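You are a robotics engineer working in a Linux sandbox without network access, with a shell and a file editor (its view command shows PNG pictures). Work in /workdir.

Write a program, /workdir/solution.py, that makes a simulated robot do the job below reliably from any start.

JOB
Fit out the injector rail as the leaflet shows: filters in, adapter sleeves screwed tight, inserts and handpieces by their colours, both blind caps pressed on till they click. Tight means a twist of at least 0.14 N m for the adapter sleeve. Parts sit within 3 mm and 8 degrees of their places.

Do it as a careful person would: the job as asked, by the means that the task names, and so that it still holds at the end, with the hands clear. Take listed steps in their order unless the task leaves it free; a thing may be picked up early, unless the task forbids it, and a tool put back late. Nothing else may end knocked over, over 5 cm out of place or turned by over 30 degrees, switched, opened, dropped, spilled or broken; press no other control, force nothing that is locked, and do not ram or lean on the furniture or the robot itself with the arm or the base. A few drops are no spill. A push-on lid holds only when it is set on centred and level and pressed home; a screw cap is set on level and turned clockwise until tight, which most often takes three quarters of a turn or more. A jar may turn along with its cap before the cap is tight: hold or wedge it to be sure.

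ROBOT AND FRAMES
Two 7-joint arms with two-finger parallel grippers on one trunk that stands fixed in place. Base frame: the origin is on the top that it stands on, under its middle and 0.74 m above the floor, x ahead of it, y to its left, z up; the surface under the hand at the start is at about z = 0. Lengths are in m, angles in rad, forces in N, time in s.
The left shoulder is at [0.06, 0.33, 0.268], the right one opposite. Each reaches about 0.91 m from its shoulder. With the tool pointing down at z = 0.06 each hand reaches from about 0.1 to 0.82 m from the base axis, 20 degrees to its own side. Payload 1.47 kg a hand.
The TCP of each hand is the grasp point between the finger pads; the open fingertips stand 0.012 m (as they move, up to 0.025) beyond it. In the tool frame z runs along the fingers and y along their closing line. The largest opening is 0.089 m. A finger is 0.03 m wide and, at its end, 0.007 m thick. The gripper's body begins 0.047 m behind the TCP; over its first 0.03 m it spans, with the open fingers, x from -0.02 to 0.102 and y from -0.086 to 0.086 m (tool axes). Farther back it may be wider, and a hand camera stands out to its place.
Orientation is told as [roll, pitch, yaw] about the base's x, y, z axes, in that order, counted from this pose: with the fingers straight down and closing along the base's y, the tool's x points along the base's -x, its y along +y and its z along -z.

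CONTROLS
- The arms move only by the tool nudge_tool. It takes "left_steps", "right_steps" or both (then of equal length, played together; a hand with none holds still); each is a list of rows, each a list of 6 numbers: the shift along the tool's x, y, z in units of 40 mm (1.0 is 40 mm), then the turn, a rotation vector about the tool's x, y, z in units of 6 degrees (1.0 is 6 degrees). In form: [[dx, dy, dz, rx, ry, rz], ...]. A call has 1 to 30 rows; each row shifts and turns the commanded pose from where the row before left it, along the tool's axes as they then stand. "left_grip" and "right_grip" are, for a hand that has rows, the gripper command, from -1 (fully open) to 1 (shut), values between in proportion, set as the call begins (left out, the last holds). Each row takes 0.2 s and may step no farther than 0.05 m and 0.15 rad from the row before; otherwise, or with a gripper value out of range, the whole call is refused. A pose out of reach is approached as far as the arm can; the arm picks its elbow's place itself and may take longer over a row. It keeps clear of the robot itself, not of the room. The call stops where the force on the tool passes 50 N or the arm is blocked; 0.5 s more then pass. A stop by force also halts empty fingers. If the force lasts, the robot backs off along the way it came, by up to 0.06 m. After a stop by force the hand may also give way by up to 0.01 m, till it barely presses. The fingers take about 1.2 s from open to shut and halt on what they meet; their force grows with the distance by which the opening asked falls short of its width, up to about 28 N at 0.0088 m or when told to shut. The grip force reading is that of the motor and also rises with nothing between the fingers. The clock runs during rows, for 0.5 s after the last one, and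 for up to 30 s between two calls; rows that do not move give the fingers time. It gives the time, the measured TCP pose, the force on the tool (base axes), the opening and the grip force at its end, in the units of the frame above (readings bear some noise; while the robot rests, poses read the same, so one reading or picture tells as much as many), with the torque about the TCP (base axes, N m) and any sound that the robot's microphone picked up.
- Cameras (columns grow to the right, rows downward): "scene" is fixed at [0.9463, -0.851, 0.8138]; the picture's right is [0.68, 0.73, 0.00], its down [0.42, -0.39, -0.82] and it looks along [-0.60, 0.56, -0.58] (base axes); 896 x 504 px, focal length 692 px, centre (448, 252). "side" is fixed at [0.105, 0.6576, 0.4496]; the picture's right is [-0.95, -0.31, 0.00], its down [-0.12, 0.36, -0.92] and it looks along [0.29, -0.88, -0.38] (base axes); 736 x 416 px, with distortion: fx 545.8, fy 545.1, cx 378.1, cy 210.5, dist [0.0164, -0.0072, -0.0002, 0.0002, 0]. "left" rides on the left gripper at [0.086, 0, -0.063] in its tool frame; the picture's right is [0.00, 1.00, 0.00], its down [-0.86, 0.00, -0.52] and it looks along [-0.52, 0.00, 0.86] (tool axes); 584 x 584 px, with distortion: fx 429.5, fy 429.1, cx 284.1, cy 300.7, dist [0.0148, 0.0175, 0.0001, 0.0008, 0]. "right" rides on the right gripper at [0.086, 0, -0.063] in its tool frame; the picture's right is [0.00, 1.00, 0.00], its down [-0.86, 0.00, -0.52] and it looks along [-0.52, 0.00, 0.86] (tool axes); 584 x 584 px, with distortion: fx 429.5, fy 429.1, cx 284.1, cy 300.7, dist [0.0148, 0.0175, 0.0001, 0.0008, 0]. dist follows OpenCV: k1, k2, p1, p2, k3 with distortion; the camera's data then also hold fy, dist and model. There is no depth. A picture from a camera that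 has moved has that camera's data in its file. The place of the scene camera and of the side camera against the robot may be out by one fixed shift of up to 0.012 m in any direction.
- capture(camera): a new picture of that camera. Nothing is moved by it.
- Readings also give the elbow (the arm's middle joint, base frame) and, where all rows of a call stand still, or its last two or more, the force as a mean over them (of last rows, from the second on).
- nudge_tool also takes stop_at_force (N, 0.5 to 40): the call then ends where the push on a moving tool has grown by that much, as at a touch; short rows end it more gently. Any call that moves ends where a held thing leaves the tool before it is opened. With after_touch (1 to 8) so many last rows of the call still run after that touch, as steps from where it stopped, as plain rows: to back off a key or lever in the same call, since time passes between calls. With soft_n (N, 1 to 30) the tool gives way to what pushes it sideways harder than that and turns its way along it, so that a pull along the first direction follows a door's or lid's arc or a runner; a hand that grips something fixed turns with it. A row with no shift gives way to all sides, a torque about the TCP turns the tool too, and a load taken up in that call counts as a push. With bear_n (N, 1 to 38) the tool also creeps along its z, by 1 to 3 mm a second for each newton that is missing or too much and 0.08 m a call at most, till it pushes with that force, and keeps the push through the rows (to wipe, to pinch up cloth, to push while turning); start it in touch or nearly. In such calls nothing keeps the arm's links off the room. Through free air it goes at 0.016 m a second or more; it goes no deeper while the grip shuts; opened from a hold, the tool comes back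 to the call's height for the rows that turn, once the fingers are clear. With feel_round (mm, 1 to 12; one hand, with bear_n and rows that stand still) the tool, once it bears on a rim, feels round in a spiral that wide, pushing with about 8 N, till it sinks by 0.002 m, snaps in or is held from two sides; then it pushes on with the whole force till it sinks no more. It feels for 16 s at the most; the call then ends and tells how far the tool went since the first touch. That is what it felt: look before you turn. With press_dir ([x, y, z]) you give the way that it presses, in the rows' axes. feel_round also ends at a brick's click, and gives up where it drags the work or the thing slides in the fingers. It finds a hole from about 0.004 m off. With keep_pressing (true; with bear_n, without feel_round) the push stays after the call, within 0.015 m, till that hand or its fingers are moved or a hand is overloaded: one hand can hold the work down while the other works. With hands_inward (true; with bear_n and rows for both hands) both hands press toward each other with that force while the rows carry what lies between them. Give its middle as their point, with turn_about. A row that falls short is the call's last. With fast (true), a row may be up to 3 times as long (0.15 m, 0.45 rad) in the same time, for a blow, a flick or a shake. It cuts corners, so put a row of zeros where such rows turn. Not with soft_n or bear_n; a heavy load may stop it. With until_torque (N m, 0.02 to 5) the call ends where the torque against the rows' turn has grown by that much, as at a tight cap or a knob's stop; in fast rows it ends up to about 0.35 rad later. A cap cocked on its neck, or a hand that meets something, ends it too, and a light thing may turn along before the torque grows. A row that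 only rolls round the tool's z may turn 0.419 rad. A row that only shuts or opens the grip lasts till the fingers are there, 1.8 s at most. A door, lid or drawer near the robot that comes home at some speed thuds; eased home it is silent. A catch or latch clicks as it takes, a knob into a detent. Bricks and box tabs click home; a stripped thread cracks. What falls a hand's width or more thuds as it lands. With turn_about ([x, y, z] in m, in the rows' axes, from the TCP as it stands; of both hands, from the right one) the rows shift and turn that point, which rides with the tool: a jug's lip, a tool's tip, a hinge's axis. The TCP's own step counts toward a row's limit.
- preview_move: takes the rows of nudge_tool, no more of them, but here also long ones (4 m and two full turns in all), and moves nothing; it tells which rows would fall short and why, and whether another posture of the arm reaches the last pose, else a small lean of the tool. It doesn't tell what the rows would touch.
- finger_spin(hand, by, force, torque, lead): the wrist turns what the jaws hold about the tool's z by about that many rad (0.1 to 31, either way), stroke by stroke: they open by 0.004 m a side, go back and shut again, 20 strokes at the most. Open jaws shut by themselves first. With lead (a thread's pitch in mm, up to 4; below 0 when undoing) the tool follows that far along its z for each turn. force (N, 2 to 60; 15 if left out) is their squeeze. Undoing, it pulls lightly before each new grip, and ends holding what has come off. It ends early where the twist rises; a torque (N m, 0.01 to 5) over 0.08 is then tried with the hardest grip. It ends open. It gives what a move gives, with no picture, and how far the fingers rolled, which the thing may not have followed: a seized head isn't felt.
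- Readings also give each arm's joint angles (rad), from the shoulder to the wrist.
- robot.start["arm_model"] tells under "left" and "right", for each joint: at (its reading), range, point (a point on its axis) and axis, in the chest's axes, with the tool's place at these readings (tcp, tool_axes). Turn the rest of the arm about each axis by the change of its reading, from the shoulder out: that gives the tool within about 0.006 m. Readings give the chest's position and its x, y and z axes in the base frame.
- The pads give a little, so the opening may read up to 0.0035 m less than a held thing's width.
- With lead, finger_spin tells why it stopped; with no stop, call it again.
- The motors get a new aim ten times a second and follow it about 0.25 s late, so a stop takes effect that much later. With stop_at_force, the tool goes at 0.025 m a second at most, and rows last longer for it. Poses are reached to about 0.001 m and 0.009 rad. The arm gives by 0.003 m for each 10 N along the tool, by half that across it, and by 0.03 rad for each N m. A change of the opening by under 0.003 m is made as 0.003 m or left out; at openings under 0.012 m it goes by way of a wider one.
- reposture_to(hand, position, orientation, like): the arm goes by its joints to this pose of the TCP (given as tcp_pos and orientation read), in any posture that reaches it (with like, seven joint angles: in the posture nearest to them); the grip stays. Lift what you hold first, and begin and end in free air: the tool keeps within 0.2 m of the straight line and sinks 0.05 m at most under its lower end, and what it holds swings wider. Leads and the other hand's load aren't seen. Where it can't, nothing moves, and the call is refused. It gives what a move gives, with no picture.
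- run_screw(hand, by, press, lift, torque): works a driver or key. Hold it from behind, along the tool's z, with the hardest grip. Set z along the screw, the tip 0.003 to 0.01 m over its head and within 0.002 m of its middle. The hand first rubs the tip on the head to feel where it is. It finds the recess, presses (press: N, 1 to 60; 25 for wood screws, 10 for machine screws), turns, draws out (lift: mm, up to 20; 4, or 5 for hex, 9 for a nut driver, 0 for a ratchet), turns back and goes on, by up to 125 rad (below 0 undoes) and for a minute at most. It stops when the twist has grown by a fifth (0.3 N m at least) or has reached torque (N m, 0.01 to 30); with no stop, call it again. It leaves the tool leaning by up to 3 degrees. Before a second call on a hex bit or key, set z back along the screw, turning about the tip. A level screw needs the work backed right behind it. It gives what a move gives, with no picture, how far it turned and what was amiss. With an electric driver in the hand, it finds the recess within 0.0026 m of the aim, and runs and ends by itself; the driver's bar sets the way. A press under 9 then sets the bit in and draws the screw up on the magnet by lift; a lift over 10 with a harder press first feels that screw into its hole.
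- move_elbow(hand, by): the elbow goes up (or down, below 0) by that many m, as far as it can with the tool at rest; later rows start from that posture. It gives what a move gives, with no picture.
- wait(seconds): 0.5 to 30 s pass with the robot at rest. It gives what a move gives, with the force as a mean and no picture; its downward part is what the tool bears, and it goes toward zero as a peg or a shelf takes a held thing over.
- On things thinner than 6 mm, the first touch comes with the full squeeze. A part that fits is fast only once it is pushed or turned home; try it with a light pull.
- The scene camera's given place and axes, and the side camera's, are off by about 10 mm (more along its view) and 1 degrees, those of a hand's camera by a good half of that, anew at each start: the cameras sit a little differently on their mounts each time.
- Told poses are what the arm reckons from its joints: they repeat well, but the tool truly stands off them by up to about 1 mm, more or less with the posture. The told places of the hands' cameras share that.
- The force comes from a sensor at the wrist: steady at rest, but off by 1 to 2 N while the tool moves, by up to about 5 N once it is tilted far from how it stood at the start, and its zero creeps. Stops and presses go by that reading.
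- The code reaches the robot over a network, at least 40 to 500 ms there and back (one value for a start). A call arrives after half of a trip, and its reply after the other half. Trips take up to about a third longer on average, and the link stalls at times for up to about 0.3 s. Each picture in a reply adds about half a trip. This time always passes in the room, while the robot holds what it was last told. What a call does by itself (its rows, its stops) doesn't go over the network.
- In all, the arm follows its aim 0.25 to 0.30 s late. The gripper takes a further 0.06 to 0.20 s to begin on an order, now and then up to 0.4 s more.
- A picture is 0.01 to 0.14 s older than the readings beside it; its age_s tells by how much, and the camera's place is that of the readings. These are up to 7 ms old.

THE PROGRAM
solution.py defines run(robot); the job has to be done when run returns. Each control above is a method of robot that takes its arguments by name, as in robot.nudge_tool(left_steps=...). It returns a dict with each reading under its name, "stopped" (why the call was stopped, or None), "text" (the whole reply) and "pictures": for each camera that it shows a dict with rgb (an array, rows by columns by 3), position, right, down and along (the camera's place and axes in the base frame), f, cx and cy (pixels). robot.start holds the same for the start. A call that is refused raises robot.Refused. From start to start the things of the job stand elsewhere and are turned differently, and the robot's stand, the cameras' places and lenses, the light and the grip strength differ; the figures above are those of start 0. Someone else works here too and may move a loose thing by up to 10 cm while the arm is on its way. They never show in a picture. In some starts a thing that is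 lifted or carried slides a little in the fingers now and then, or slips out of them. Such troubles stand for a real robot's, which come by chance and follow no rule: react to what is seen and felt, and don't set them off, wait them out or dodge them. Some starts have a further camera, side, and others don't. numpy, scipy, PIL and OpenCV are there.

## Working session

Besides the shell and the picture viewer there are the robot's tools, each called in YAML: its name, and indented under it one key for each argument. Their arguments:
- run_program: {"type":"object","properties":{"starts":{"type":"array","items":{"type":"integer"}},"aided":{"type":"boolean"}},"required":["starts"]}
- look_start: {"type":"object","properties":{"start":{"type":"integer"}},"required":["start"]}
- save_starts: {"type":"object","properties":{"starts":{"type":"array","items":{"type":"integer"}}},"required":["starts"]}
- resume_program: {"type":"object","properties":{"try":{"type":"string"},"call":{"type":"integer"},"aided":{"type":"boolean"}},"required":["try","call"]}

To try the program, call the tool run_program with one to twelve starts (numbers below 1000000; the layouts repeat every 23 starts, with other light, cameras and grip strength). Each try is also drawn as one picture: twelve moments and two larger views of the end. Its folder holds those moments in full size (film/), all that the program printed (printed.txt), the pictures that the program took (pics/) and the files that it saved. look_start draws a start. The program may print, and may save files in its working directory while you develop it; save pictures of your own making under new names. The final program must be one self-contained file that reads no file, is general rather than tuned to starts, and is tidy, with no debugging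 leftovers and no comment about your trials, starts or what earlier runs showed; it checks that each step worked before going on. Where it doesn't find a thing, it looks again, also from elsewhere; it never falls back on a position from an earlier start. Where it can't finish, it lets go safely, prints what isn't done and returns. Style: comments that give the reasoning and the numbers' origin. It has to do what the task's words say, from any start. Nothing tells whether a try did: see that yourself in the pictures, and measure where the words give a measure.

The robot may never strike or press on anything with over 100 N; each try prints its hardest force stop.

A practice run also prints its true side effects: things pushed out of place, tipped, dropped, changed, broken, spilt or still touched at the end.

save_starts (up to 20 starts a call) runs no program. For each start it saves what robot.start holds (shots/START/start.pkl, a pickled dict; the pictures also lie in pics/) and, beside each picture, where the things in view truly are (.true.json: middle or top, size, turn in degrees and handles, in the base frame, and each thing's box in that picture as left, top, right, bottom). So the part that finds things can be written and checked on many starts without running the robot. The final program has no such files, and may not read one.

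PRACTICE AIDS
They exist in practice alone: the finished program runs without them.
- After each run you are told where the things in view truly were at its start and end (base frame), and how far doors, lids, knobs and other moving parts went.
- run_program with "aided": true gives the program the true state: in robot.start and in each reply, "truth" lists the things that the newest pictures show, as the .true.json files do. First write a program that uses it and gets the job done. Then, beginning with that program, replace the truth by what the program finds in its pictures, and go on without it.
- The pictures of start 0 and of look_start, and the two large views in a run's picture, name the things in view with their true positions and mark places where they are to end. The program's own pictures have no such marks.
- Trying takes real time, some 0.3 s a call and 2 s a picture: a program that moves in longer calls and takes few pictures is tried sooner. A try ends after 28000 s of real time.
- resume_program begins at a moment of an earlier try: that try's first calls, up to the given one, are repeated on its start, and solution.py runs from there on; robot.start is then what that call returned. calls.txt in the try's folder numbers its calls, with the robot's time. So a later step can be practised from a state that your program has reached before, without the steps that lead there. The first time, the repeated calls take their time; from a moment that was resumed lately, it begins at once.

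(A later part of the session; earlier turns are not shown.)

```bash
cd /workdir && cat runs/047_start145/printed.txt; cat runs/047_start145/calls.txt | tail -40; ls runs/047_start145 runs/047_start145/pics | head -60; cat src/i_job.py
```

```text
14
453 1192.2 s nudge_tool
454 1193.8 s nudge_tool
455 1194.0 s capture
456 1195.6 s nudge_tool
457 1199.1 s reposture_to
458 1200.9 s nudge_tool
459 1201.1 s capture
460 1202.6 s reposture_to
461 1202.8 s capture
462 1207.3 s reposture_to
463 1207.5 s capture
464 1212.9 s reposture_to
465 1213.1 s capture
466 1218.5 s reposture_to
467 1221.4 s reposture_to
468 1223.4 s nudge_tool
469 1223.8 s capture
470 1229.1 s reposture_to
471 1233.0 s reposture_to
472 1233.1 s capture
473 1237.3 s reposture_to
474 1237.5 s capture
475 1245.0 s reposture_to
476 1245.2 s capture
477 1249.8 s reposture_to
478 1250.1 s capture
479 1256.1 s reposture_to
480 1259.1 s reposture_to
481 1259.3 s capture
482 1264.3 s reposture_to
483 1267.1 s reposture_to
484 1267.3 s capture
485 1274.0 s reposture_to
486 1274.3 s capture
487 1280.3 s reposture_to
488 1280.5 s capture
489 1286.4 s reposture_to
490 1286.6 s capture
491 1290.9 s reposture_to
492 1291.2 s capture
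runs/047_start145:
calls.txt
film
film.png
log.pkl
out.txt
pics
printed.txt
solution.py

runs/047_start145/pics:
509_right.json
509_right.png
511_right.json
511_right.png
513_right.json
513_right.png
516_right.json
516_right.png
520_left.json
520_left.png
523_right.json
523_right.png
525_right.json
525_right.png
527_right.json
527_right.png
529_right.json
529_right.png
532_left.json
532_left.png
535_right.json
535_right.png
537_right.json
537_right.png
540_right.json
540_right.png
542_right.json
542_right.png
544_right.json
544_right.png


# ---------------------------------------------------------------------------------------------
# The job
# ---------------------------------------------------------------------------------------------

class Job:
    def __init__(self, robot):
        self.arms = [Arm(robot, "left"), Arm(robot, "right")]
        self.arm = None         # the arm that is at work; the other one is parked
        self.bench = Bench(self.arms)
        self.planner = None
        self.colours = None     # of the four middle ports
        self.lookouts = []      # the spots over which a search is still to look
        self.looks_left = 0     # how many more pictures the searches of this step may take
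        self.doubted = []       # where a part seemed to be, and could not be seen or taken from close by
        self.steps = []         # (kind, colour, port), in the leaflet's order
        self.done = {}          # for each step that is done, its part

    def bring(self, arm, pose):
        """Takes an empty hand to a pose high above the bench."""
        if self.arm not in (None, arm):
            self.arm.park()
        self.arm = arm
        arm.rise()
        arm.reposture(pose)

    # ---- Looking round ----

    def look_from(self, spot, pitch, yaw=None):
        """A picture from 0.42 above this spot, by the arm and the turn of the wrist that come easiest; or None."""
        options = []
        poses = [tool_pose([*spot[:2], 0.42], turn, pitch) @ frame(-CAMERA[:3, 3]) for turn in YAWS]
        points = np.array([apply(pose, hand_points(WIDEST)) for pose in poses])
        free = clearance(points, self.bench.robot + self.bench.boards) > 0.03
        for arm in self.arms:
            leeway = np.where(free, arm.leeway(poses), -1)
            costs = 0.6 * (arm is not self.arm) + 2 * (apart(spot, arm.base * [1, -1, 1]) < 0.3) - np.minimum(leeway, 0.6)
            costs += 0 if yaw is None else abs((YAWS - yaw + np.pi) % (2 * np.pi) - np.pi)
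            options += [(cost, arm, pose) for cost, pose, left in zip(costs, poses, leeway) if left > 0.1]
        for _, arm, pose in sorted(options, key=lambda option: option[0])[:12:4]:
            try:
                self.bring(arm, pose)
            except Setback:
                continue
            if arm.width < 0.08:
                arm.open_to(WIDEST)
            return arm.look()
        return None

    def calibrate(self, arm, rail):
        """Four pictures from over the rail's middle, each at another opening and a quarter turn on."""
        middle, views = rail[:3, 3], []
        azimuth, _ = arm.bearing(rail)
        self.bring(arm, tool_pose(middle + UP * TRAVEL, azimuth + np.pi / 4))
        for quarter, width in enumerate((WIDEST, 0.065, 0.045, 0.03)):
            arm.open_to(width)
            arm.reposture(tool_pose(middle + UP * 0.19, azimuth + np.pi / 4 + quarter * np.pi / 2))
            views.append(arm.look())
        arm.mount, rail = mount_and_rail(views, mount_from_fingers(views), rail)
        for view in views:
            view.set_mount(arm.mount)
        return rail, views

    def survey_rail(self):
        """Finds the rail, calibrates both cameras over it and reads its labels."""
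        for spot in grid([0.26, 0.4, 0.15], [-0.2, 0.0, -0.1, 0.1, -0.3, 0.25]):
            view = self.look_from(spot, 0.35, np.pi / 2)
            rail = view and find_rail(view)
            if rail is None:
                continue
            try:
                rails, views = {}, []
                for arm in sorted(self.arms, key=lambda arm: arm is not self.arm):
                    rails[arm], seen = self.calibrate(arm, rail)
                    rail, views = rails[arm], views + seen
            except Setback:
                continue
            for side in (np.eye(4), frame(turn=UP * np.pi)):
                self.colours = read_labels(views, rail @ side)
                if self.colours:
                    self.bench.rail = rail @ side
                    self.bench.ports = {arm: apply(rails[arm] @ side, PORTS) for arm in self.arms}
                    return
        raise Setback("the rail with its four coloured labels was not found")

    def survey_parts(self):
        """Slanting pictures along the rail show the parts, the handpieces' bands and the leaflet behind them."""
        bench, rail = self.bench, self.bench.rail
        stations = np.linspace(-0.3, 0.3, 5) * np.sign((rail[:3, 3] - self.arm.base) @ rail[:3, 1])
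        views = [self.look_from(apply(rail, [-0.1, y, 0]), 0.17, yaw_of(rail)) for y in stations]
        views = [view for view in views if view]
        leaflet = find_leaflet(views)
        if leaflet is not None:
            # Where the hand's body passes, an edge could reach 0.015 in between its points, so that much is added.
            slab = leaflet @ frame([0.049, 0, 0])
            bench.boards += [block(slab, 0.05, 0.213, -0.01, 0.06), block(slab, 0.05, 0.228, 0.06, 0.31)]
        bench.fence_off()
        for view in views:
            bench.note(view)
        bench.add_holders()

    def begin_search(self, near):
        spots = apply(self.bench.rail, grid([-0.3, -0.08, 0.12], [-0.48, -0.26, 0, 0.26, 0.48], [0]))
        self.lookouts = [near, *sorted(spots, key=lambda spot: apart(spot, near))][:self.looks_left]

    def search(self, kind, colour):
        """The waiting parts of this sort. While fewer are known than needed, it looks from more and more places."""
        bench = self.bench
        needed = (sum(step[:2] == (kind, colour) for step in self.steps)
                  - sum((part.kind, part.colour) == (kind, colour) for part in bench.fitted))
        while True:
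            parts = bench.waiting(kind, colour)
            sure = [part for part in parts if all(apart(part.mark, place) > 0.015 for place in self.doubted)]
            if len(sure) >= needed or not self.lookouts:
                return sure or parts
            bench.fallen.add(kind)
            self.looks_left -= 1
            view = self.look_from(self.lookouts.pop(0), 0.4, yaw_of(bench.rail))
            if view:
                bench.note(view, kind, colour)

    def sits(self, kind, colour, port):
        """Whether such a part sits on the port, as seen from where the hand is or else from either side."""
        bench = self.bench
        for y in (None, -0.08, 0.08):
            spot = None if y is None else apply(bench.rail, PORTS[port] + [-0.15, y, 0])
            view = self.arm.look() if y is None else self.look_from(spot, 0.2, yaw_of(bench.rail))
            target = bench.seated(self.arm, kind, colour, port)
            seen = view and locate(bench.screened(view, bench.on_port(port)), target, 0.004)
            # A handpiece leans in the play of its insert, which shifts its band by up to 0.002.
            if seen and apart(seen.pos, target.pos) < 0.0025 + 0.002 * (kind is HANDPIECE):
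                return True
        return False

    # ---- Moving one part ----

    def look_closely(self, move):
        """Corrects the move by a close picture of its part."""
        part, bench = move.part, self.bench
        view = bench.screened(move.arm.look(), bench.itself(part))
        # From afar, a fallen sleeve is known to 0.012 and other parts to 0.005.
        seen = either_way_up(view, part, 0.014) if part.kind in bench.fallen else locate(view, part, 0.008)
        bench.loose.remove(part)
        if seen is None:
            self.begin_search(part.mark)
            self.doubted.append(part.mark)
            raise Setback("it is not where it was")
        move.part = seen
        bench.loose.append(seen)
        as_planned = np.allclose(part.pose, seen.pose, atol=0.001)     # two close pictures differ by that much
        if norm(turn_between(part.pose, seen.pose)) > 0.7 or not (as_planned or self.planner.can_take(move)):
            raise Upset("it does not lie as it seemed to from afar")

    def approach(self, move):
        """Looks at the part from above, makes sure of a way for it, and looks at it again from close by."""
        arm, kind, bench = move.arm, move.part.kind, self.bench
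        out, top = way_out(move.part, move.grip)
        self.bring(arm, top)
        bench.note(arm.look())
        if move.part not in bench.loose or not self.planner.can_take(move):
            raise Upset("things have been moved")
        ways = (way for way in islice(self.planner.routes(move), 6) if arm.can([out, move.grip, *way, move.goal]))
        move.way = next(ways, None)
        if move.way is None:
            raise Setback(f"the {arm.side} arm can't reach all of the way")
        arm.open_to(move.opening)
        # What has fallen may lie among things that are not known, so the hand then goes ready for a touch.
        care = {"stop_at_force": 10} if kind in bench.fallen else {}
        arm.go(out, **care)
        try:
            arm.go(standoff(move.part, move.grip), **care)
            self.look_closely(move)
        except Setback:
            arm.move(out)
            raise

    def rake(self, move):
        """Works a fingertip down behind a lying part, and draws the part out along the bench."""
        arm, outward = move.arm, move.target.mark - move.part.mark
        self.approach(move)
        arm.feel(backed(move.grip, 0.02), raised(move.grip, -0.002), force=3)
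        # Rubbing takes away the friction that would jam the part, so it slips forward from under the fingertip.
        # The push slants by 30 degrees, as the leaflet does.
        arm.rub(0.58 * outward / norm(outward) - UP)
        arm.move(raised(arm.aim, 0.003))
        arm.open_to(move.hold)
        arm.feel(frame(outward) @ arm.aim, force=15)
        move.centre()
        move.target.pose[:2, 3] = (arm.pose @ move.held)[:2, 3]
        self.bench.loose.remove(move.part)

    def take(self, move):
        """Shuts the fingers on the part."""
        self.approach(move)
        arm = move.arm
        try:
            if arm.feel(backed(move.grip, 0.02), move.grip) and norm((arm.pose - move.grip)[:3, 3]) > 0.003:
                raise Setback("the fingers met something on the way down")
            move.held = inv(arm.pose) @ move.part.pose
            move.centre()
            arm.open_to(move.hold)
            # The pads give by up to 3.5 mm, the handpieces taper, and rubber gives by more than is asked at times.
            if not (arm.holding and (move.hold or move.width) - 0.006 < arm.width < move.width + 0.002):
                raise Setback("the fingers did not close on it")
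        except Setback:
            arm.open_to(move.opening)
            arm.move(backed(move.grip, 0.02), way_out(move.part, move.grip)[0])
            raise
        self.bench.loose.remove(move.part)
        arm.heard = ""
        move.way[0] = lifted(move.part, arm.aim)

    def line_up(self, move):
        """Measures the part in the fingers, and its port by what lies right under it."""
        arm, bench, port = move.arm, self.bench, move.port
        view = bench.screened(arm.look(), [] if port is None else bench.on_port(port))
        move.held = inv(view.hand) @ see_held(view, move.part.at(view.hand @ move.held)).pose
        if port is None:
            return
        expected, below = bench.ports[arm][port], bench.on_port(port)
        if not below:
            middle = port_near(view, expected, 0.003)
        else:
            # A filter has play in its port, so it tells nothing; the others count as far as their outline fits.
            top = bench.seated(arm, below[-1].kind, below[-1].colour, port)
            seen = top.kind is not FILTER and locate(view, top, 0.003)
            middle = expected + seen.score * (seen.pos - expected) if seen and apart(seen.pos, expected) < 0.003 else None
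        if middle is not None:
            bench.ports[arm][port, :2] = move.target.pose[:2, 3] = middle[:2]

    def set_in(self, move):
        """Lowers the held part until it rests in or on its seat; from the second try on it feels round a rim."""
        arm, kind = move.arm, move.part.kind
        for attempt in range(4):
            self.line_up(move)
            arm.go(raised(move.goal, move.hover), step=0.015)
            arm.feel(raised(move.goal, -0.004))
            if not arm.holding:
                break
            if attempt > 0 and arm.pose[2, 3] - move.goal[2, 3] > kind.slack:
                arm.press(8, feel_round=4)
            if arm.pose[2, 3] - move.goal[2, 3] < kind.slack:
                return
            arm.go(raised(move.goal, move.hover), step=0.015)
        raise Setback("it does not go in")

    def set_down(self, move):
        """Lowers the held part until it touches the bench."""
        if move.target.stance == UPRIGHT:
            self.line_up(move)
        move.arm.go(raised(move.goal, move.hover), step=0.015)
        move.arm.feel(raised(move.goal, -0.015))

    def let_go(self, move, part):
        """Opens the hand and draws it back from the part, which is left as given."""
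        arm = move.arm
        # A slim part that stands free topples at a touch, so the fingers leave it more air.
        arm.open_to(max(move.opening, 0.05 * (part.stance == UPRIGHT and part.pos[2] < 0.002 and bool(part.kind.sunk))))
        arm.move(standoff(part, arm.aim), step=0.02)
        arm.aim = arm.pose

    def put_back(self, move):
        """Back the way it came and down by touch, since it may hang lower than it did."""
        arm, way = move.arm, move.way
        reached = int(np.argmin([norm((pose - arm.pose)[:3, 3]) for pose in way]))
        if reached > 0:
            arm.move(*way[reached:0:-1])
        arm.feel(way[0], move.grip)
        self.let_go(move, move.part)
        arm.move(way_out(move.part, arm.aim)[0])
        self.bench.loose.append(move.part)

    def transfer(self, move):
        """Takes the part and brings it to rest at its target, still held."""
        self.take(move)
        arm, way, width = move.arm, move.way, move.arm.width
        try:
            arm.go(way[0], step=0.015)
            if arm.width < width - 0.001:
                raise Upset("it slid in the fingers")
            arm.go(*way[1:])
            if not arm.holding:     # the robot notices only when what leaves the fingers was held firmly
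                raise Loss()
            if move.port is None:
                self.set_down(move)
            else:
                self.set_in(move)
        except Setback:
            arm.open_to(move.hold)    # fingers that are following a sliding part get there first
            if arm.holding:
                self.put_back(move)
                raise
            self.begin_search(arm.pose[:3, 3])
            arm.open_to(move.opening)
            raise Loss("it slipped out of the fingers") from None

    # ---- Making it fast ----

    def screw(self, move, afresh):
        """Takes the sleeve again, centred on its port, and turns it tight. Its thread takes three turns of 1.5 mm."""
        arm = move.arm
        centred = grip_pose(SLEEVE, move.target.pos + UP * 0.004, yaw_of(arm.aim))
        arm.open_to(move.opening)
        # Feeling round a rim leaves the commanded pose up to 7 mm off, which shows only once the hand has moved.
        arm.move(centred, stop_at_force=6)
        arm.aim = arm.pose
        arm.go(centred, stop_at_force=6)
        arm.open_to(0)
        if afresh:
            arm.spin(-13.0, -1.5)
            arm.open_to(0)
        arm.press(6)
        tight = any(arm.spin(13.0, 1.5) for _ in range(3))
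        self.let_go(move, move.target)
        return tight

    def press_on(self, move, force):
        """Presses on the part's top with the shut fingertips; gives how far that then stands above its place."""
        arm = move.arm
        pose = backed(tool_pose(move.target.pos + UP * move.part.kind.height, yaw_of(arm.aim)), tip_depth(0))
        arm.open_to(0)
        arm.go(raised(pose, 0.03), step=0.015)
        arm.feel(raised(pose, -0.004))
        if force:
            arm.press(force)
            arm.move(raised(pose, 0.015), step=0.015)
            arm.feel(raised(pose, -0.004))
        gap = arm.pose[2, 3] - pose[2, 3]
        arm.move(raised(pose, 0.05))
        arm.open_to(move.opening)
        return gap

    def fasten(self, move):
        """Makes the part fast and lets go of it; whether it went home."""
        kind = move.part.kind
        if kind in (FILTER, HANDPIECE):
            move.arm.press(5 if kind is FILTER else 12)
            self.let_go(move, move.target)
            return True
        if kind is not SLEEVE and move.arm.holding:
            self.let_go(move, move.target)
        for attempt in range(3):
            try:
                tight = kind is not SLEEVE or self.screw(move, afresh=attempt > 0)
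                # A push fit takes 35 N at the most. A part that is cocked stands over 4 mm high.
                level = self.press_on(move, {SLEEVE: 0, CAP: 38, INSERT: 15}[kind]) < 0.003
                # A cap sinks by only 1 mm as it clicks on, so that is told by its sound.
                if tight and level and (kind is not CAP or "snap" in move.arm.heard):
                    return True
            except Setback as setback:
                print(f"{move.part}: {setback}")
                self.let_go(move, move.target)
        return False

    # ---- The steps ----

    def see_heading(self, part):
        """Finds which way a handpiece faces that has been stood on the bench, from straight above."""
        if self.look_from(part.pos, 0.4):
            low = raised(self.arm.aim, -0.13)
            if np.isfinite(self.planner.costs(self.arm, [[self.arm.aim, low]], WIDEST, [])[0]):
                self.arm.move(low)
            part.pose = seen_from_above(self.arm.look(), part)

    def see_to_port(self, move):
        """A part that has left the fingers may have come down on its port. Gives what attempt gives."""
        arm, kind = move.arm, move.part.kind
        if kind is HANDPIECE:   # it either stands in its insert, which the look that follows tells, or has toppled off
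            return True
        out, top = way_out(move.target, move.goal)
        self.bring(arm, top)
        arm.go(out, standoff(move.target, move.goal))
        for _ in range(3):
            gap = self.press_on(move, 0)
            if gap < -0.003:    # the fingertips met nothing
                return None
            if gap < 0.003 if kind is FILTER else self.fasten(move):
                return True
            # It is crooked or upside down, so it goes back to the bench as it is. That way round it may be narrower.
            arm.open_to(move.opening + 0.008)
            arm.go(standoff(move.target, move.goal))
            arm.feel(move.goal)
            arm.open_to(max(move.hold - 0.007, 0))
            if not arm.feel(raised(arm.aim, move.hover), force=10) and arm.holding:
                self.put_back(move)
                return None
            self.let_go(move, move.target)
        return False

    def attempt(self, move):
        """Carries out the move. Gives whether its part went home, or None if it has not come onto the port."""
        try:
            if move.hover:
                self.transfer(move)
            else:
                self.rake(move)
        except Loss as loss:
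            print(f"{move.part}: {loss}")
            self.bench.fallen.add(move.part.kind)
            return None if move.port is None else self.see_to_port(move)
        if move.port is not None:
            return self.fasten(move)
        self.let_go(move, move.target)
        self.bench.loose.append(move.target)
        self.planner.detours += move.target.stance == move.part.stance
        return None

    def fit(self, kind, colour, port):
        """Brings a part to the port and makes it fast, with as many moves and new tries as that takes."""
        bench, move = self.bench, None
        self.planner, self.doubted, self.looks_left = Planner(self.arms, bench, port), [], 48    # the whole bench thrice
        self.begin_search(bench.rail[:3, 3])
        bench.wanted = {step[0] for step in self.steps if step not in self.done}
        bench.loose = [part for part in bench.loose if part.kind in bench.wanted]   # the rest are stale entries
        for _ in range(30):
            parts = self.search(kind, colour)
            for part in parts:
                shifted = move and part is move.target and move.part.stance == UPRIGHT
                if kind is HANDPIECE and part.stance == UPRIGHT and part.pos[2] < 0.002 and not shifted:
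                    self.see_heading(part)
            move = self.planner.next_move(parts, self.arm)
            if move is None:
                if not self.lookouts:
                    return
                self.doubted += [part.mark for part in parts]    # what can't be taken may be a look-alike
                continue
            try:
                home = self.attempt(move)
            except Setback as setback:
                print(f"{move.part}: {setback}")
                if not isinstance(setback, Upset):
                    self.planner.failed.append(move)
                    if sum(failed.part.overlaps(move.part) for failed in self.planner.failed) > 2:
                        self.doubted.append(move.part.mark)
                continue
            if home is not None and self.sits(kind, colour, port):
                bench.fitted.append(bench.seated(self.arm, kind, colour, port))
                if home:
                    self.done[kind, colour, port] = bench.fitted[-1]
                return

    def fit_all(self, kind):
        """All steps with this kind of part, and once more those that failed. Nothing goes on top of a failed step."""
        for step in 2 * [step for step in self.steps if step[0] is kind]:
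            below = [other for other in self.steps[:self.steps.index(step)] if other[2] == step[2]]
            if all(other in self.done for other in below) and len(self.bench.on_port(step[2])) == len(below):
                self.fit(*step)

    def work(self):
        for arm in self.arms[::-1]:
            arm.move(raised(arm.aim, max(0.0, 0.36 - arm.aim[2, 3])))
            arm.park()
        self.survey_rail()
        self.survey_parts()
        middle = list(enumerate(self.colours, start=1))
        self.steps = [(kind, "", port) for kind in (FILTER, SLEEVE) for port, _ in middle] + [(CAP, "", 0), (CAP, "", 5)]
        self.steps += [(kind, colour, port) for kind in (INSERT, HANDPIECE) for port, colour in middle]
        for kind in (FILTER, SLEEVE, CAP, INSERT, HANDPIECE):
            self.fit_all(kind)
        self.finish()

    def finish(self):
        """The handpieces only stand in their inserts, so all of them get a last look from the front."""
        self.look_from(apply(self.bench.rail, [-0.15, 0, 0]), 0.2, yaw_of(self.bench.rail))
        for step in [step for step in self.done if step[0] is HANDPIECE]:
            if not self.sits(*step):
                self.bench.fitted.remove(self.done.pop(step))
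                self.fit(*step)
        self.arm.park()

    def report(self):
        if not self.steps:
            print("Not done: no part has been fitted")
        for kind, colour, port in self.steps:
            if (kind, colour, port) not in self.done:
                print(f"Not done: the {colour} {kind.name} on port {port + 1}".replace("  ", " "))


def run(robot):
    job = Job(robot)
    try:
        job.work()
    except Setback as setback:
        print(f"Stopped, with empty hands: {setback}")
    job.report()
```

```bash
cd /workdir && cat src/a_head.py src/g_bench.py src/h_plan.py | head -520
```

```text
"""Fits out the injector rail as its leaflet shows.

Everything is found with the two hand cameras. Each camera is first calibrated against its own
fingers, then the bench is surveyed from above, and the parts go on in the leaflet's order: filters,
sleeves, blind caps, inserts, handpieces. Each part is looked at again just before it is taken,
measured in the fingers, lowered by touch, and checked afterwards. A part that has been moved or has
slipped from the fingers is looked for, stood up again if it has fallen over, and fitted anew.

Lengths are in m, angles in rad, forces in N. A pose is a 4 x 4 matrix. A part's own frame has its
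origin in the middle of its underside and z up along its axis.
"""
from dataclasses import dataclass
from functools import lru_cache
from itertools import combinations, islice, product

import cv2
import numpy as np
from numpy.linalg import inv, norm
from scipy import ndimage
from scipy.optimize import fmin, least_squares
from scipy.spatial import ConvexHull
from scipy.spatial.transform import Rotation

UP = np.array([0.0, 0.0, 1.0])


def frame(shift=(0, 0, 0), turn=(0, 0, 0)):
    """The pose with this origin and this rotation vector."""
    pose = np.eye(4)
    pose[:3, :3] = cv2.Rodrigues(np.array(turn, float))[0]
    pose[:3, 3] = shift
    return pose


def apply(pose, points):
    return np.asarray(points) @ pose[:3, :3].T + pose[:3, 3]


def circle(radius, z=0.0, count=40):
    angle = np.arange(count) * 2 * np.pi / count
    return np.c_[radius * np.cos(angle), radius * np.sin(angle), np.full(count, z)]


def grid(*axes):
    return np.stack(np.meshgrid(*axes, indexing="ij"), -1).reshape(-1, len(axes))


def raised(pose, height):
    return frame([0, 0, height]) @ pose


def apart(a, b):
    """The distance between two points as seen from above."""
    return norm(a[:2] - b[:2])


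def yaw_of(pose):
    return np.arctan2(-pose[0, 1], pose[1, 1])


def turn_between(a, b):
    return Rotation.from_matrix(a[:3, :3].T @ b[:3, :3]).as_rotvec()


def block(pose, half_x, half_y, low, high, rounding=0.0):
    """A box about the pose's z axis, grown sideways by rounding (a cylinder if it is only that)."""
    return inv(pose @ frame([0, 0, (low + high) / 2])), np.array([half_x, half_y, (high - low) / 2]), rounding


def clearance(points, blocks, enough=0.06):
    """For each set of points (the last axis but one), its least distance from the blocks; 0 or less inside.

    Heights are known better than places, so a gap above a block counts double.
    """
    least, flat = np.full(points.shape[:-2], enough), points.reshape(-1, 3)
    corners = grid(*np.c_[flat.min(0), flat.max(0)])
    for into, half, rounding in blocks:
        bounds = apply(into, corners)
        if (np.maximum(bounds.min(0), -bounds.max(0)) < half + rounding + enough).all():
            out = np.maximum(abs(apply(into, points)) - half, 0)
            side = np.hypot(out[..., 0], out[..., 1]) - rounding
            distance = np.where(out[..., 2] > 0, np.hypot(np.maximum(side, 0), 2 * out[..., 2]), side)
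            least = np.minimum(least, distance.min(-1))
    return least


class Setback(Exception):
    """A step did not go as planned; the part is tried again from a fresh look, and in another way."""


class Upset(Setback):
    """Something has moved or slipped; the way it was tried was not to blame."""


class Loss(Upset):
    """The part has left the fingers."""


# The hand camera in the tool frame, as the robot's description gives it (tilted by 31.16 degrees).
CAMERA = frame([0.086, 0, -0.063], [0, -np.radians(31.16), 0]) @ frame(turn=[0, 0, np.pi / 2])


def tip_depth(width):
    """How far the fingertips stand beyond the TCP: 0.012 when open, on links 0.055 long."""
    return np.sqrt(0.055 ** 2 - (width / 2 - 0.009) ** 2) - 0.030


# ---------------------------------------------------------------------------------------------
# What stands where, and how near the hand comes to it
# ---------------------------------------------------------------------------------------------

AREA = np.array([[-0.02, 0], [0.4, 0.6]])   # where parts are looked for, in the rail's frame: its middle and half sizes


def skin(x, y, z, step):
    """Points on the faces of the box that spans these ranges."""
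    points = grid(*[np.linspace(low, high, 2 + int((high - low) / step)) for low, high in (x, y, z)])
    return points[((points == points.min(0)) | (points == points.max(0))).any(1)]


@lru_cache
def hand_points(width):
    """The hand's surface in the tool frame, as measured in the other hand's pictures."""
    y, z = width / 2, tip_depth(width)
    half = np.vstack([skin((-0.016, 0.016), (y, y + 0.007), (z - 0.04, z), 0.009),              # finger
                      skin((-0.01, 0.01), (y + 0.007, y + 0.014), (z - 0.04, z - 0.01), 0.011),
                      skin((-0.014, 0.014), (y + 0.007, y + 0.02), (z - 0.055, z - 0.04), 0.015),  # its hinge
                      grid([-0.007, 0.007], [y + 0.026], [z - 0.056]),                           # the outer link
                      grid([-0.007, 0.007], [y + 0.032], [z - 0.063]),
                      grid([-0.007, 0.007], [y + 0.037], [z - 0.071]),
                      grid([-0.007, 0.007], [y + 0.042], [z - 0.08, z - 0.095])])
    return np.vstack([half, half * [1, -1, 1],
                      skin((-0.024, 0.024), (-0.04, 0.04), (-0.07, -0.047), 0.025),      # the body
                      skin((-0.037, 0.037), (-0.053, 0.053), (-0.16, -0.08), 0.03),
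                      skin((-0.053, -0.03), (-0.018, 0.018), (-0.118, -0.077), 0.03),
                      skin((0.08, 0.114), (-0.015, 0.015), (-0.1, -0.06), 0.02),        # the camera and its bracket
                      grid([0.06], [-0.015, 0.015], [-0.105]),
                      *[circle(0.047, z, 12) for z in (-0.19, -0.23, -0.27)]])            # the wrist


@lru_cache
def part_points(kind):
    return np.vstack([circle(kind.radius, z, 8) for z in np.linspace(0, kind.height, 2 + int(kind.height / 0.015))])


class Bench:
    """All that is known of the things on the bench."""

    def __init__(self, arms):
        self.rail, self.holders, self.boards = None, [], []
        self.ports = {}       # for each arm, where its own joints and camera put the ports
        self.wanted = {FILTER, SLEEVE, CAP, INSERT, HANDPIECE}    # the kinds of which some are still to be fitted
        self.loose = []
        self.fitted = []      # what sits on the rail, in the order in which it went on
        self.fallen = set()   # the kinds of which one may have fallen
        self.clearings = set()   # (x, y) of spots that a picture has shown bare
        # The robot's own mast between the arms, and their columns with the shoulders on top.
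        self.robot = [block(np.eye(4), 0, 0, 0, 0.08, 0.047), block(np.eye(4), 0, 0, 0, 1, 0.022),
                      block(frame([-0.022, 0, 0]), 0.063, 0, 0.095, 0.125, 0.031),
                      block(frame([0.04, 0, 0]), 0.031, 0.023, 0.095, 0.125, 0.005)]
        for arm in arms:
            self.robot += [block(frame(arm.base), 0, 0, 0, 0.17, 0.065), block(frame(arm.base), 0, 0, 0.17, 0.33, 0.085)]

    def seated(self, arm, kind, colour, port):
        """The part as it is to sit on this port."""
        return Part(kind, colour, frame([*self.ports[arm][port, :2], kind.seat], UP * yaw_of(self.rail)))

    def on_port(self, port):
        return [part for part in self.fitted if apart(part.pos, apply(self.rail, PORTS[port])) < 0.01]

    def waiting(self, kind, colour):
        return [part for part in self.loose if part.kind is kind and part.colour == colour]

    def itself(self, part):
        """All entries that stand for this part: there is only one of each coloured sort."""
        return self.waiting(part.kind, part.colour) if part.colour else [part]

    def rail_blocks(self):
        blocks = [block(self.rail, 0.02, 0.18, 0, 0.032), block(self.rail @ frame([0, -0.19, 0]), 0.008, 0.013, 0, 0.025)]
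        blocks += [block(self.rail @ frame([0, y, 0]), 0.046, 0.0125, 0, 0.012) for y in (-0.12, 0.12)]
        return blocks + [block(self.rail @ frame(port), 0, 0, -0.02, 0, 0.01) for port in PORTS]

    @staticmethod
    def part_blocks(part):
        kind = part.kind
        if kind is not HANDPIECE:
            return [block(part.pose, 0, 0, 0, kind.height, kind.radius)]
        # It tapers above the grip, and its head stands 0.0155 off the axis, towards its own -x.
        head = (0, 0, 0.07, kind.height, 0.013) if part.stance == LYING else (0.0078, 0, 0.07, kind.height, 0.006)
        return [block(part.pose, 0, 0, 0, 0.07, kind.radius), block(part.pose @ frame([-head[0], 0, 0]), *head)]

    def things(self, but=()):
        parts = [part for part in self.loose + self.fitted if part not in but]
        return self.boards + self.holders + self.rail_blocks() + sum(map(self.part_blocks, parts), [])

    def blocks(self, but=()):
        return self.robot + self.things(but)

    def screened(self, view, but):
        """The view, told what may stand in the line of sight."""
        view.screens = [screen for screen in self.blocks(but) if not any(screen is holder for holder in self.holders)]
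        return view

    def has_room_for(self, part):
        """Whether a part can be there at all: holes and screws in the fixed things look much like parts."""
        foot, in_holder = np.array([[*part.mark[:2], part.floor]]), part.stance == UPRIGHT and 0.002 < part.floor < 0.01
        solid = self.robot + self.boards + self.rail_blocks() + self.holders * (not in_holder)
        # Only a handpiece is long enough to lean on something that is not right under it.
        borne = part.floor < 0.01 or part.kind is HANDPIECE or clearance(foot - UP * 0.002, solid) <= 0
        return (borne and clearance(foot + UP * 0.008, solid) > part.kind.radius - 0.005
                and (abs(apply(inv(self.rail), part.mark)[:2] - AREA[0]) < AREA[1]).all())

    def fence_off(self):
        """What stands more than 0.08 beyond the area that is looked over is not known, so it all counts as solid."""
        for side in ([1, 0], [0, 1], [0, -1]):
            self.boards.append(block(self.rail @ frame([*AREA[0] + (AREA[1] + 1.08) * side, 0]), 1, 1, 0, 0.25))

    def note(self, view, *sort):
        """Adds the parts that this picture shows, and the fallen ones of that sort (kind, colour) if one is given.

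        What it misses is kept, unless bare bench shows in its place.
        """
        found = find_parts(self.screened(view, self.loose))
        self.loose = [part for part in self.loose if not bare(view, part.mark[None], 0.025)[0]]
        if sort and sort[0] is not HANDPIECE:
            for floor in (0, 0.012, 0.031):     # the bench, the tray, and the stand or the rail
                found += find_fallen(view, *sort, floor, self.has_room_for)
        found = [part for part in found if part.kind in self.wanted and self.has_room_for(part)]
        for part in found:
            rivals = [old for old in self.loose if part.overlaps(old)]
            same = [old for old in rivals if (str(old), old.stance == LYING) == (str(part), part.stance == LYING)]
            if any(apart(old.mark, part.mark) < (0.012 if part.score < old.score - 0.2 else 0.005) for old in same):
                continue
            if all(other in same or other.score <= part.score for other in rivals + found if part.overlaps(other)):
                self.loose = [old for old in self.loose if old not in rivals] + [part]
                if part.stance == UPRIGHT:
                    part.pose[:3, :3] = self.rail[:3, :3]
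        spots = apply(self.rail, grid(np.linspace(-0.14, 0.14, 15), np.linspace(-0.36, 0.36, 19), [0]))
        self.clearings |= {(x, y) for x, y, _ in spots[bare(view, spots, 0.04)]}

    def add_holders(self):
        """The tray and the stand lie under the rows of filters and handpieces."""
        for kind, half_width, overhang, height in ((FILTER, 0.015, 0.022, 0.012), (HANDPIECE, 0.023, 0.026, 0.03)):
            row = [part.pos * [1, 1, 0] for part in self.loose if part.kind is kind]
            for a, b in combinations(row, 2):
                if apart(a, b) < 0.06:
                    pose = frame((a + b) / 2, UP * np.arctan2(*(b - a)[1::-1]))
                    self.holders.append(block(pose, apart(a, b) / 2 + overhang, half_width, 0, height))


# ---------------------------------------------------------------------------------------------
# Planning: which hand takes a part, how, and along which way
# ---------------------------------------------------------------------------------------------

YAWS = np.radians(np.arange(0, 360, 10))
PITCHES = np.radians([0, -10, 10, -18, 18, -26, -34, -42])
CORNER_PITCHES = np.radians([52, 58, 47, -35])  # at either end of a quarter turn the camera still clears the bench
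LEAN_COST = 8   # for each rad: an upright hand holds best, so it leans only where it can't get there otherwise
HOVER = 0.055   # from this high over its seat, a held part no longer hides the seat from the camera


def standoff(part, grip):
    """The pose on the way to this grip from which the part is looked at, with the fingertips above it."""
    return backed(grip, (0.045 if part.stance == LYING else part.kind.height - part.kind.reach + 0.03) / -grip[2, 2])


def way_out(part, grip, z=TRAVEL):
    """The way up from a grip. A part may stand under an overhang, so the hand first draws well back."""
    return way_up(grip, z, 0.075 if part.stance == LYING else 0.15)


def lifted(part, grip):
    """The grip raised until the part is out of its holder."""
    return raised(grip, part.kind.sunk + 0.005)


def likeness(first, second):
    """How alike two poses of the tool are turned: 1 if the same, near 0 if they differ by a radian."""
    return np.exp(-(norm(turn_between(first, second)) / 0.5) ** 2)


def lowest_cost(options):
    return min((cost for cost, _ in options), default=np.inf)


@dataclass
class Move:
    """One part from one place to another."""
    arm: Arm
    part: Part
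    target: Part        # the same part as it is to end
    held: np.ndarray    # its pose in the tool frame
    width: float        # its size between the pads
    air: float = AIR
    hover: float = HOVER    # the carry ends this far above the target; 0 if it is only raked along the bench
    port: int = None    # None for a move to another spot on the bench
    way: list = None    # the tool's poses from just above the grip to above the goal

    @property
    def grip(self):
        return self.part.pose @ inv(self.held)

    @property
    def goal(self):
        return self.target.pose @ inv(self.held)

    @property
    def opening(self):
        return self.width + 2 * self.air

    @property
    def hold(self):
        """The opening that is asked for. Of a fallen insert the pads may catch only the stem, which is 0.025 thick."""
        kind = self.part.kind
        width = 0.025 if kind is INSERT and self.part.stance != UPRIGHT else self.width
        return width - kind.squash if kind.squash else 0.0

    def centre(self):
        """As they shut, the pads push the part to the middle between them."""
        self.held[1, 3] -= apply(self.held, UP * self.part.kind.middle)[1]


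class Planner:
    """Plans the moves for one step. It weighs options as (cost, move); a cost under 4 is an easy move."""

    def __init__(self, arms, bench, port):
        self.arms, self.bench, self.port = arms, bench, port
        self.busy = None    # the arm that is at work; changing to the other one takes time
        self.failed = []    # moves that did not work
        self.detours = 0    # how many moves have only led to another spot on the bench

    def costs(self, arm, paths, opening, but):
        """How awkward each of these paths of the hand is, and inf where it won't do.

        Less than 12 mm between the hand and anything else costs, and so do a joint within 0.4 rad of its
        stop and work near the other arm.
        """
        paths = np.array(paths)
        leeway = np.minimum(arm.leeway(paths[:, 0], self.bench.things(but)), arm.leeway(paths[:, -1]))
        costs, able = np.full(len(paths), np.inf), leeway > 0.02
        if able.any():
            points = np.array([np.vstack([apply(pose, hand_points(opening)) for pose in path]) for path in paths[able]])
            room = clearance(points, self.bench.blocks(but), 0.012)
            crowding = np.maximum(0.3 - norm(paths[able, 0, :2, 3] - arm.base[:2] * [1, -1], axis=1), 0)
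            cost = (0.012 - room) / 0.004 + np.maximum(0.4 - leeway[able], 0) + 10 * crowding
            costs[able] = np.where((room > 0.0005) & (points[..., 2].min(1) > 0.001), cost, np.inf)
        return costs

    def taking_costs(self, arm, part, grips, opening):
        paths, sights = [], []
        for grip in grips:
            out, top = way_out(part, lifted(part, grip))
            paths.append([grip, lifted(part, grip), backed(grip, 0.04), standoff(part, grip), out, top])
            sights.append(np.linspace(part.mark, apply(standoff(part, grip), CAMERA[:3, 3]), 20))
        costs = self.costs(arm, paths, opening, self.bench.itself(part))
        costs += 2 * (clearance(np.array(sights), self.bench.blocks(self.bench.itself(part))) < 0.003)
        if part.kind is HANDPIECE and part.stance == UPRIGHT:
            # Its head has to point roughly along the pads, or it meets the finger links.
            askew = np.arcsin(np.minimum(abs(np.array(grips)[:, :3, 1] @ part.pose[:3, 0]), 1))
            costs = np.where(askew < np.radians(35), costs + 2 * askew, np.inf)
            # From nearly straight above, its body hides its band.
            costs += [3 * (apart(sight[0], sight[-1]) < 0.3 * norm(sight[0] - sight[-1])) for sight in sights]
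        for move in self.failed:
            if move.arm is arm and apart(move.part.pos, part.pos) < 0.02:
                costs += [0.5 + 2 * likeness(move.grip, grip) for grip in grips]
        return costs

    def can_take(self, move):
        return np.isfinite(self.taking_costs(move.arm, move.part, [move.grip], move.opening)[0])

    def giving_costs(self, moves):
        arm, part, port, paths = moves[0].arm, moves[0].part, moves[0].port, []
        for move in moves:
            goal = move.goal
            # Sleeves are screwed, and caps and inserts pressed, with the hand upright.
            upright = tool_pose(goal[:3, 3], yaw_of(goal)) if port is not None and not part.kind.sunk else goal
            paths.append([goal, upright, backed(goal, 0.04), standoff(move.target, goal), raised(goal, move.hover)])
        but = self.bench.itself(part) + ([] if port is None else self.bench.on_port(port))
        costs = self.costs(arm, paths, moves[0].opening, but)
        for failed in self.failed:
            if failed.arm is arm:
                costs += [0.7 * (failed.port == port) + likeness(failed.goal, path[0]) for path in paths]
        return costs

    def options(self, arm, part, grips, extra, targets, width, air=AIR, **how):
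        """The better ones of these grips, which cost so much extra, each with each of the targets (part: its cost)."""
        taking = self.taking_costs(arm, part, grips, width + 2 * air) + extra + 0.25 * (arm is not self.busy)
        pairs = [(taking[k] + cost, Move(arm, part, target, inv(grips[k]) @ part.pose, width, air, **how))
                 for k in np.argsort(taking)[:max(3, 36 // (len(targets) or 1))] if np.isfinite(taking[k])
                 for target, cost in targets.items()]
        giving = self.giving_costs([move for _, move in pairs]) if pairs else []
        return [(first + second + 0.1 * norm(turn_between(move.grip, move.goal)), move)
                for (first, move), second in zip(pairs, giving) if np.isfinite(second)]

    def fitting(self, parts, turns):
        """Moves that bring one of these upright parts to the port, turned by one of these angles against the rail."""
        options = []
        for pitch, arm, part in product(PITCHES, self.arms, parts):
            kind, extra = part.kind, LEAN_COST * abs(pitch)
            if extra <= lowest_cost(options):
                seat = self.bench.seated(arm, kind, part.colour, self.port).pose
                options += self.options(arm, part, [grip_pose(kind, part.pos, part.heading + yaw, pitch) for yaw in YAWS],
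                                        extra, {part.at(seat @ frame(turn=UP * turn)): 0 for turn in turns},
                                        2 * kind.radius, hover=kind.mouth - kind.seat + HOVER, port=self.port)
        return options

    def room(self, part, poses):
        """How much space the part has round it in each of these poses."""
        points = np.array([apply(pose, part_points(part.kind)) for pose in poses])
        return clearance(points, self.bench.blocks(self.bench.itself(part)))

    def places(self, part, stance):
        """The part in that stance in a few roomy clearings, each with what it would cost to take it from there."""
        clearings = sorted(self.bench.clearings)
        if not clearings:
            return {}
        spots, poses = [], np.array([frame([x, y, 0]) for x, y in clearings])
        for pose in poses[np.argsort(0.1 * norm(poses[:, :3, 3] - part.mark, axis=1) - self.room(part, poses))]:
            if all(apart(pose[:3, 3], spot) > 0.07 for spot in spots):
                spots.append(pose[:3, 3])
        places = [part.resting(spot, yaw, stance) for spot in spots[:8] for yaw in YAWS[::4]]
        grips = [[corner_grip(place, pitch) for pitch in CORNER_PITCHES[[0, -1]]] if stance != UPRIGHT else
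                 [grip_pose(part.kind, place.pos, place.heading + turn) for turn in (0, np.pi)] for place in places]
        paths = [[grip, *way_out(place, grip, 0.25)] for place, pair in zip(places, grips) for grip in pair]
        costs = np.hstack([self.costs(arm, paths, 2 * (part.kind.radius + AIR), self.bench.itself(part)).reshape(-1, 2)
                           for arm in self.arms])
        # One good grip is needed there, and more of them leave more choice.
        costs = costs.min(1) + 0.5 * np.isinf(costs).sum(1)
        roomy = self.room(part, [place.pose for place in places]) > 0.025
        return {place: cost for place, cost, fits in zip(places, costs, roomy) if fits and np.isfinite(cost)}

    def turning(self, part):
        """Moves that stand a lying part on its end, or lay an upended one on its side.

        A hand that came from above would end level, with its body in the bench. So it takes the part leaning
        one way, and sets it down leaning the other way.
        """
        width = 2 * part.kind.radius
        if part.floor > 0.002 or part.kind is HANDPIECE and self.room(part, [part.pose])[0] < 0.002:
            return []   # what rests on something is first brought to the bench, where its angle is known well enough
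        if part.stance == UPENDED:
            # It is round, so it may be taken to face the way in which a hand leans best.
            ways = [part.resting(part.mark, yaw, UPENDED) for yaw in YAWS]
            grips = [corner_grip(way, CORNER_PITCHES[0]) for way in ways]
            costs = np.min([self.taking_costs(arm, part, grips, width + 2 * AIR) for arm in self.arms], axis=0)
            part.pose = ways[costs.argmin()].pose
        grips, places = [corner_grip(part, pitch) for pitch in CORNER_PITCHES], self.places(part, part.stance + 1)
        return sum((self.options(arm, part, grips, 0, places, width) for arm in self.arms), [])

    def shifting(self, part):
        """Moves that bring a part as it is to a clearing, where it can be taken in a better way."""
        kind = part.kind
        places = {place: cost for place, cost in self.places(part, part.stance).items() if apart(place.mark, part.mark) > 0.04}
        if part.stance != LYING:
            foot, (yaws, pitches) = np.r_[part.pos[:2], part.floor], grid(part.heading + YAWS, PITCHES).T
            ways = [([grip_pose(kind, foot, *angles) for angles in zip(yaws, pitches)],
                     LEAN_COST * abs(pitches), 2 * kind.radius)]
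        else:
            # What has rolled against something lies along it, and has its ends free.
            ways = [lying_grips(part, by_ends) for by_ends in (False, True) if not (by_ends and kind is HANDPIECE)]
        return sum((self.options(arm, part, grips, extra + 2 * (1 + self.detours), places, width)
                    for arm, (grips, extra, width) in product(self.arms, ways)), [])

    def raking(self, part):
        """Moves that draw a lying part 0.02 sideways, where it is too close to something for a finger to pass."""
        kind, air, options = part.kind, 0.002, []
        asides, behinds, leans = grid(np.array([0, 1, -1]) * kind.height / 6, np.radians([50, 35, 20]),
                                      np.radians([0, 10, 20, 30, 40])).T
        for turn, arm, facing in product((0, np.pi), self.arms, (0, np.pi)):
            place = part.at(frame(apply(frame(turn=UP * (part.heading + turn)), [0, -0.02, 0])) @ part.pose)
            before, after = self.room(part, [part.pose, place.pose])
            if after > min(before + 0.003, 0.01):
                poses = [raking_pose(part, turn, *way, 2 * (kind.radius + air)) @ frame(turn=UP * facing)
                         for way in zip(asides, behinds, leans)]
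                options += self.options(arm, part, poses, 11 + leans - 5 * behinds, {place: 0}, 2 * kind.radius, air, hover=0.0)
        return options

    def next_move(self, parts, busy):
        """The best move towards getting one of these parts onto the port, or None."""
        self.busy, upright = busy, [part for part in parts if part.stance == UPRIGHT]
        # A handpiece is to face as on the leaflet; the other parts are round.
        facing = any(part.kind is HANDPIECE for part in upright)
        options = self.fitting(upright, [0] if facing else YAWS[::2])
        for moves, stances, easy in ((self.turning, (UPENDED, LYING), 4), (self.shifting, (UPENDED, LYING, UPRIGHT), 4),
                                     (self.raking, (LYING,), 8)):
            for part in parts:
                if part.stance in stances and lowest_cost(options) > easy:
                    options += moves(part)
        if facing and lowest_cost(options) > 14:
            options = self.fitting(upright, YAWS[::2]) or options
        return min(options, key=lambda option: option[0])[1] if options else None

    def routes(self, move):
        """Ways from the grip to above the goal, the plainest first.

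        Each runs as low as leaves 0.02 of room, so that a part that slips has little way to fall.
        """
        arm, part, end = move.arm, move.part, raised(move.goal, move.hover)
        if not move.hover:
            yield [move.grip, end]
            return
        start, blocks = lifted(part, move.grip), self.bench.blocks(self.bench.itself(part))
        load = apply(move.held, part_points(part.kind))
        if part.kind is HANDPIECE:   # its smooth taper may slide down between the pads
            load = np.vstack([load, apply(move.held, circle(part.kind.radius, -0.03, 8))])
        body = np.vstack([hand_points(move.width), load])
        for needed, righting, bulge in product((0.02, 0.006), (0, 1), (0, 0.06, -0.06, 0.12, -0.12, 0.18, -0.18)):
            for z in np.arange(max(start[2, 3], end[2, 3]), TRAVEL + 0.04, 0.03):
                out, top = way_out(part, start, z)
                over = [top] + arm.arc(top, raised(end, z - end[2, 3]), bulge, righting)
                if (clearance(np.vstack([apply(pose, body) for pose in over]), blocks, needed) >= needed
                        and arm.leeway(over, self.bench.things()).min() > 0):
                    yield [start, out, *over, end]
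                    break
```

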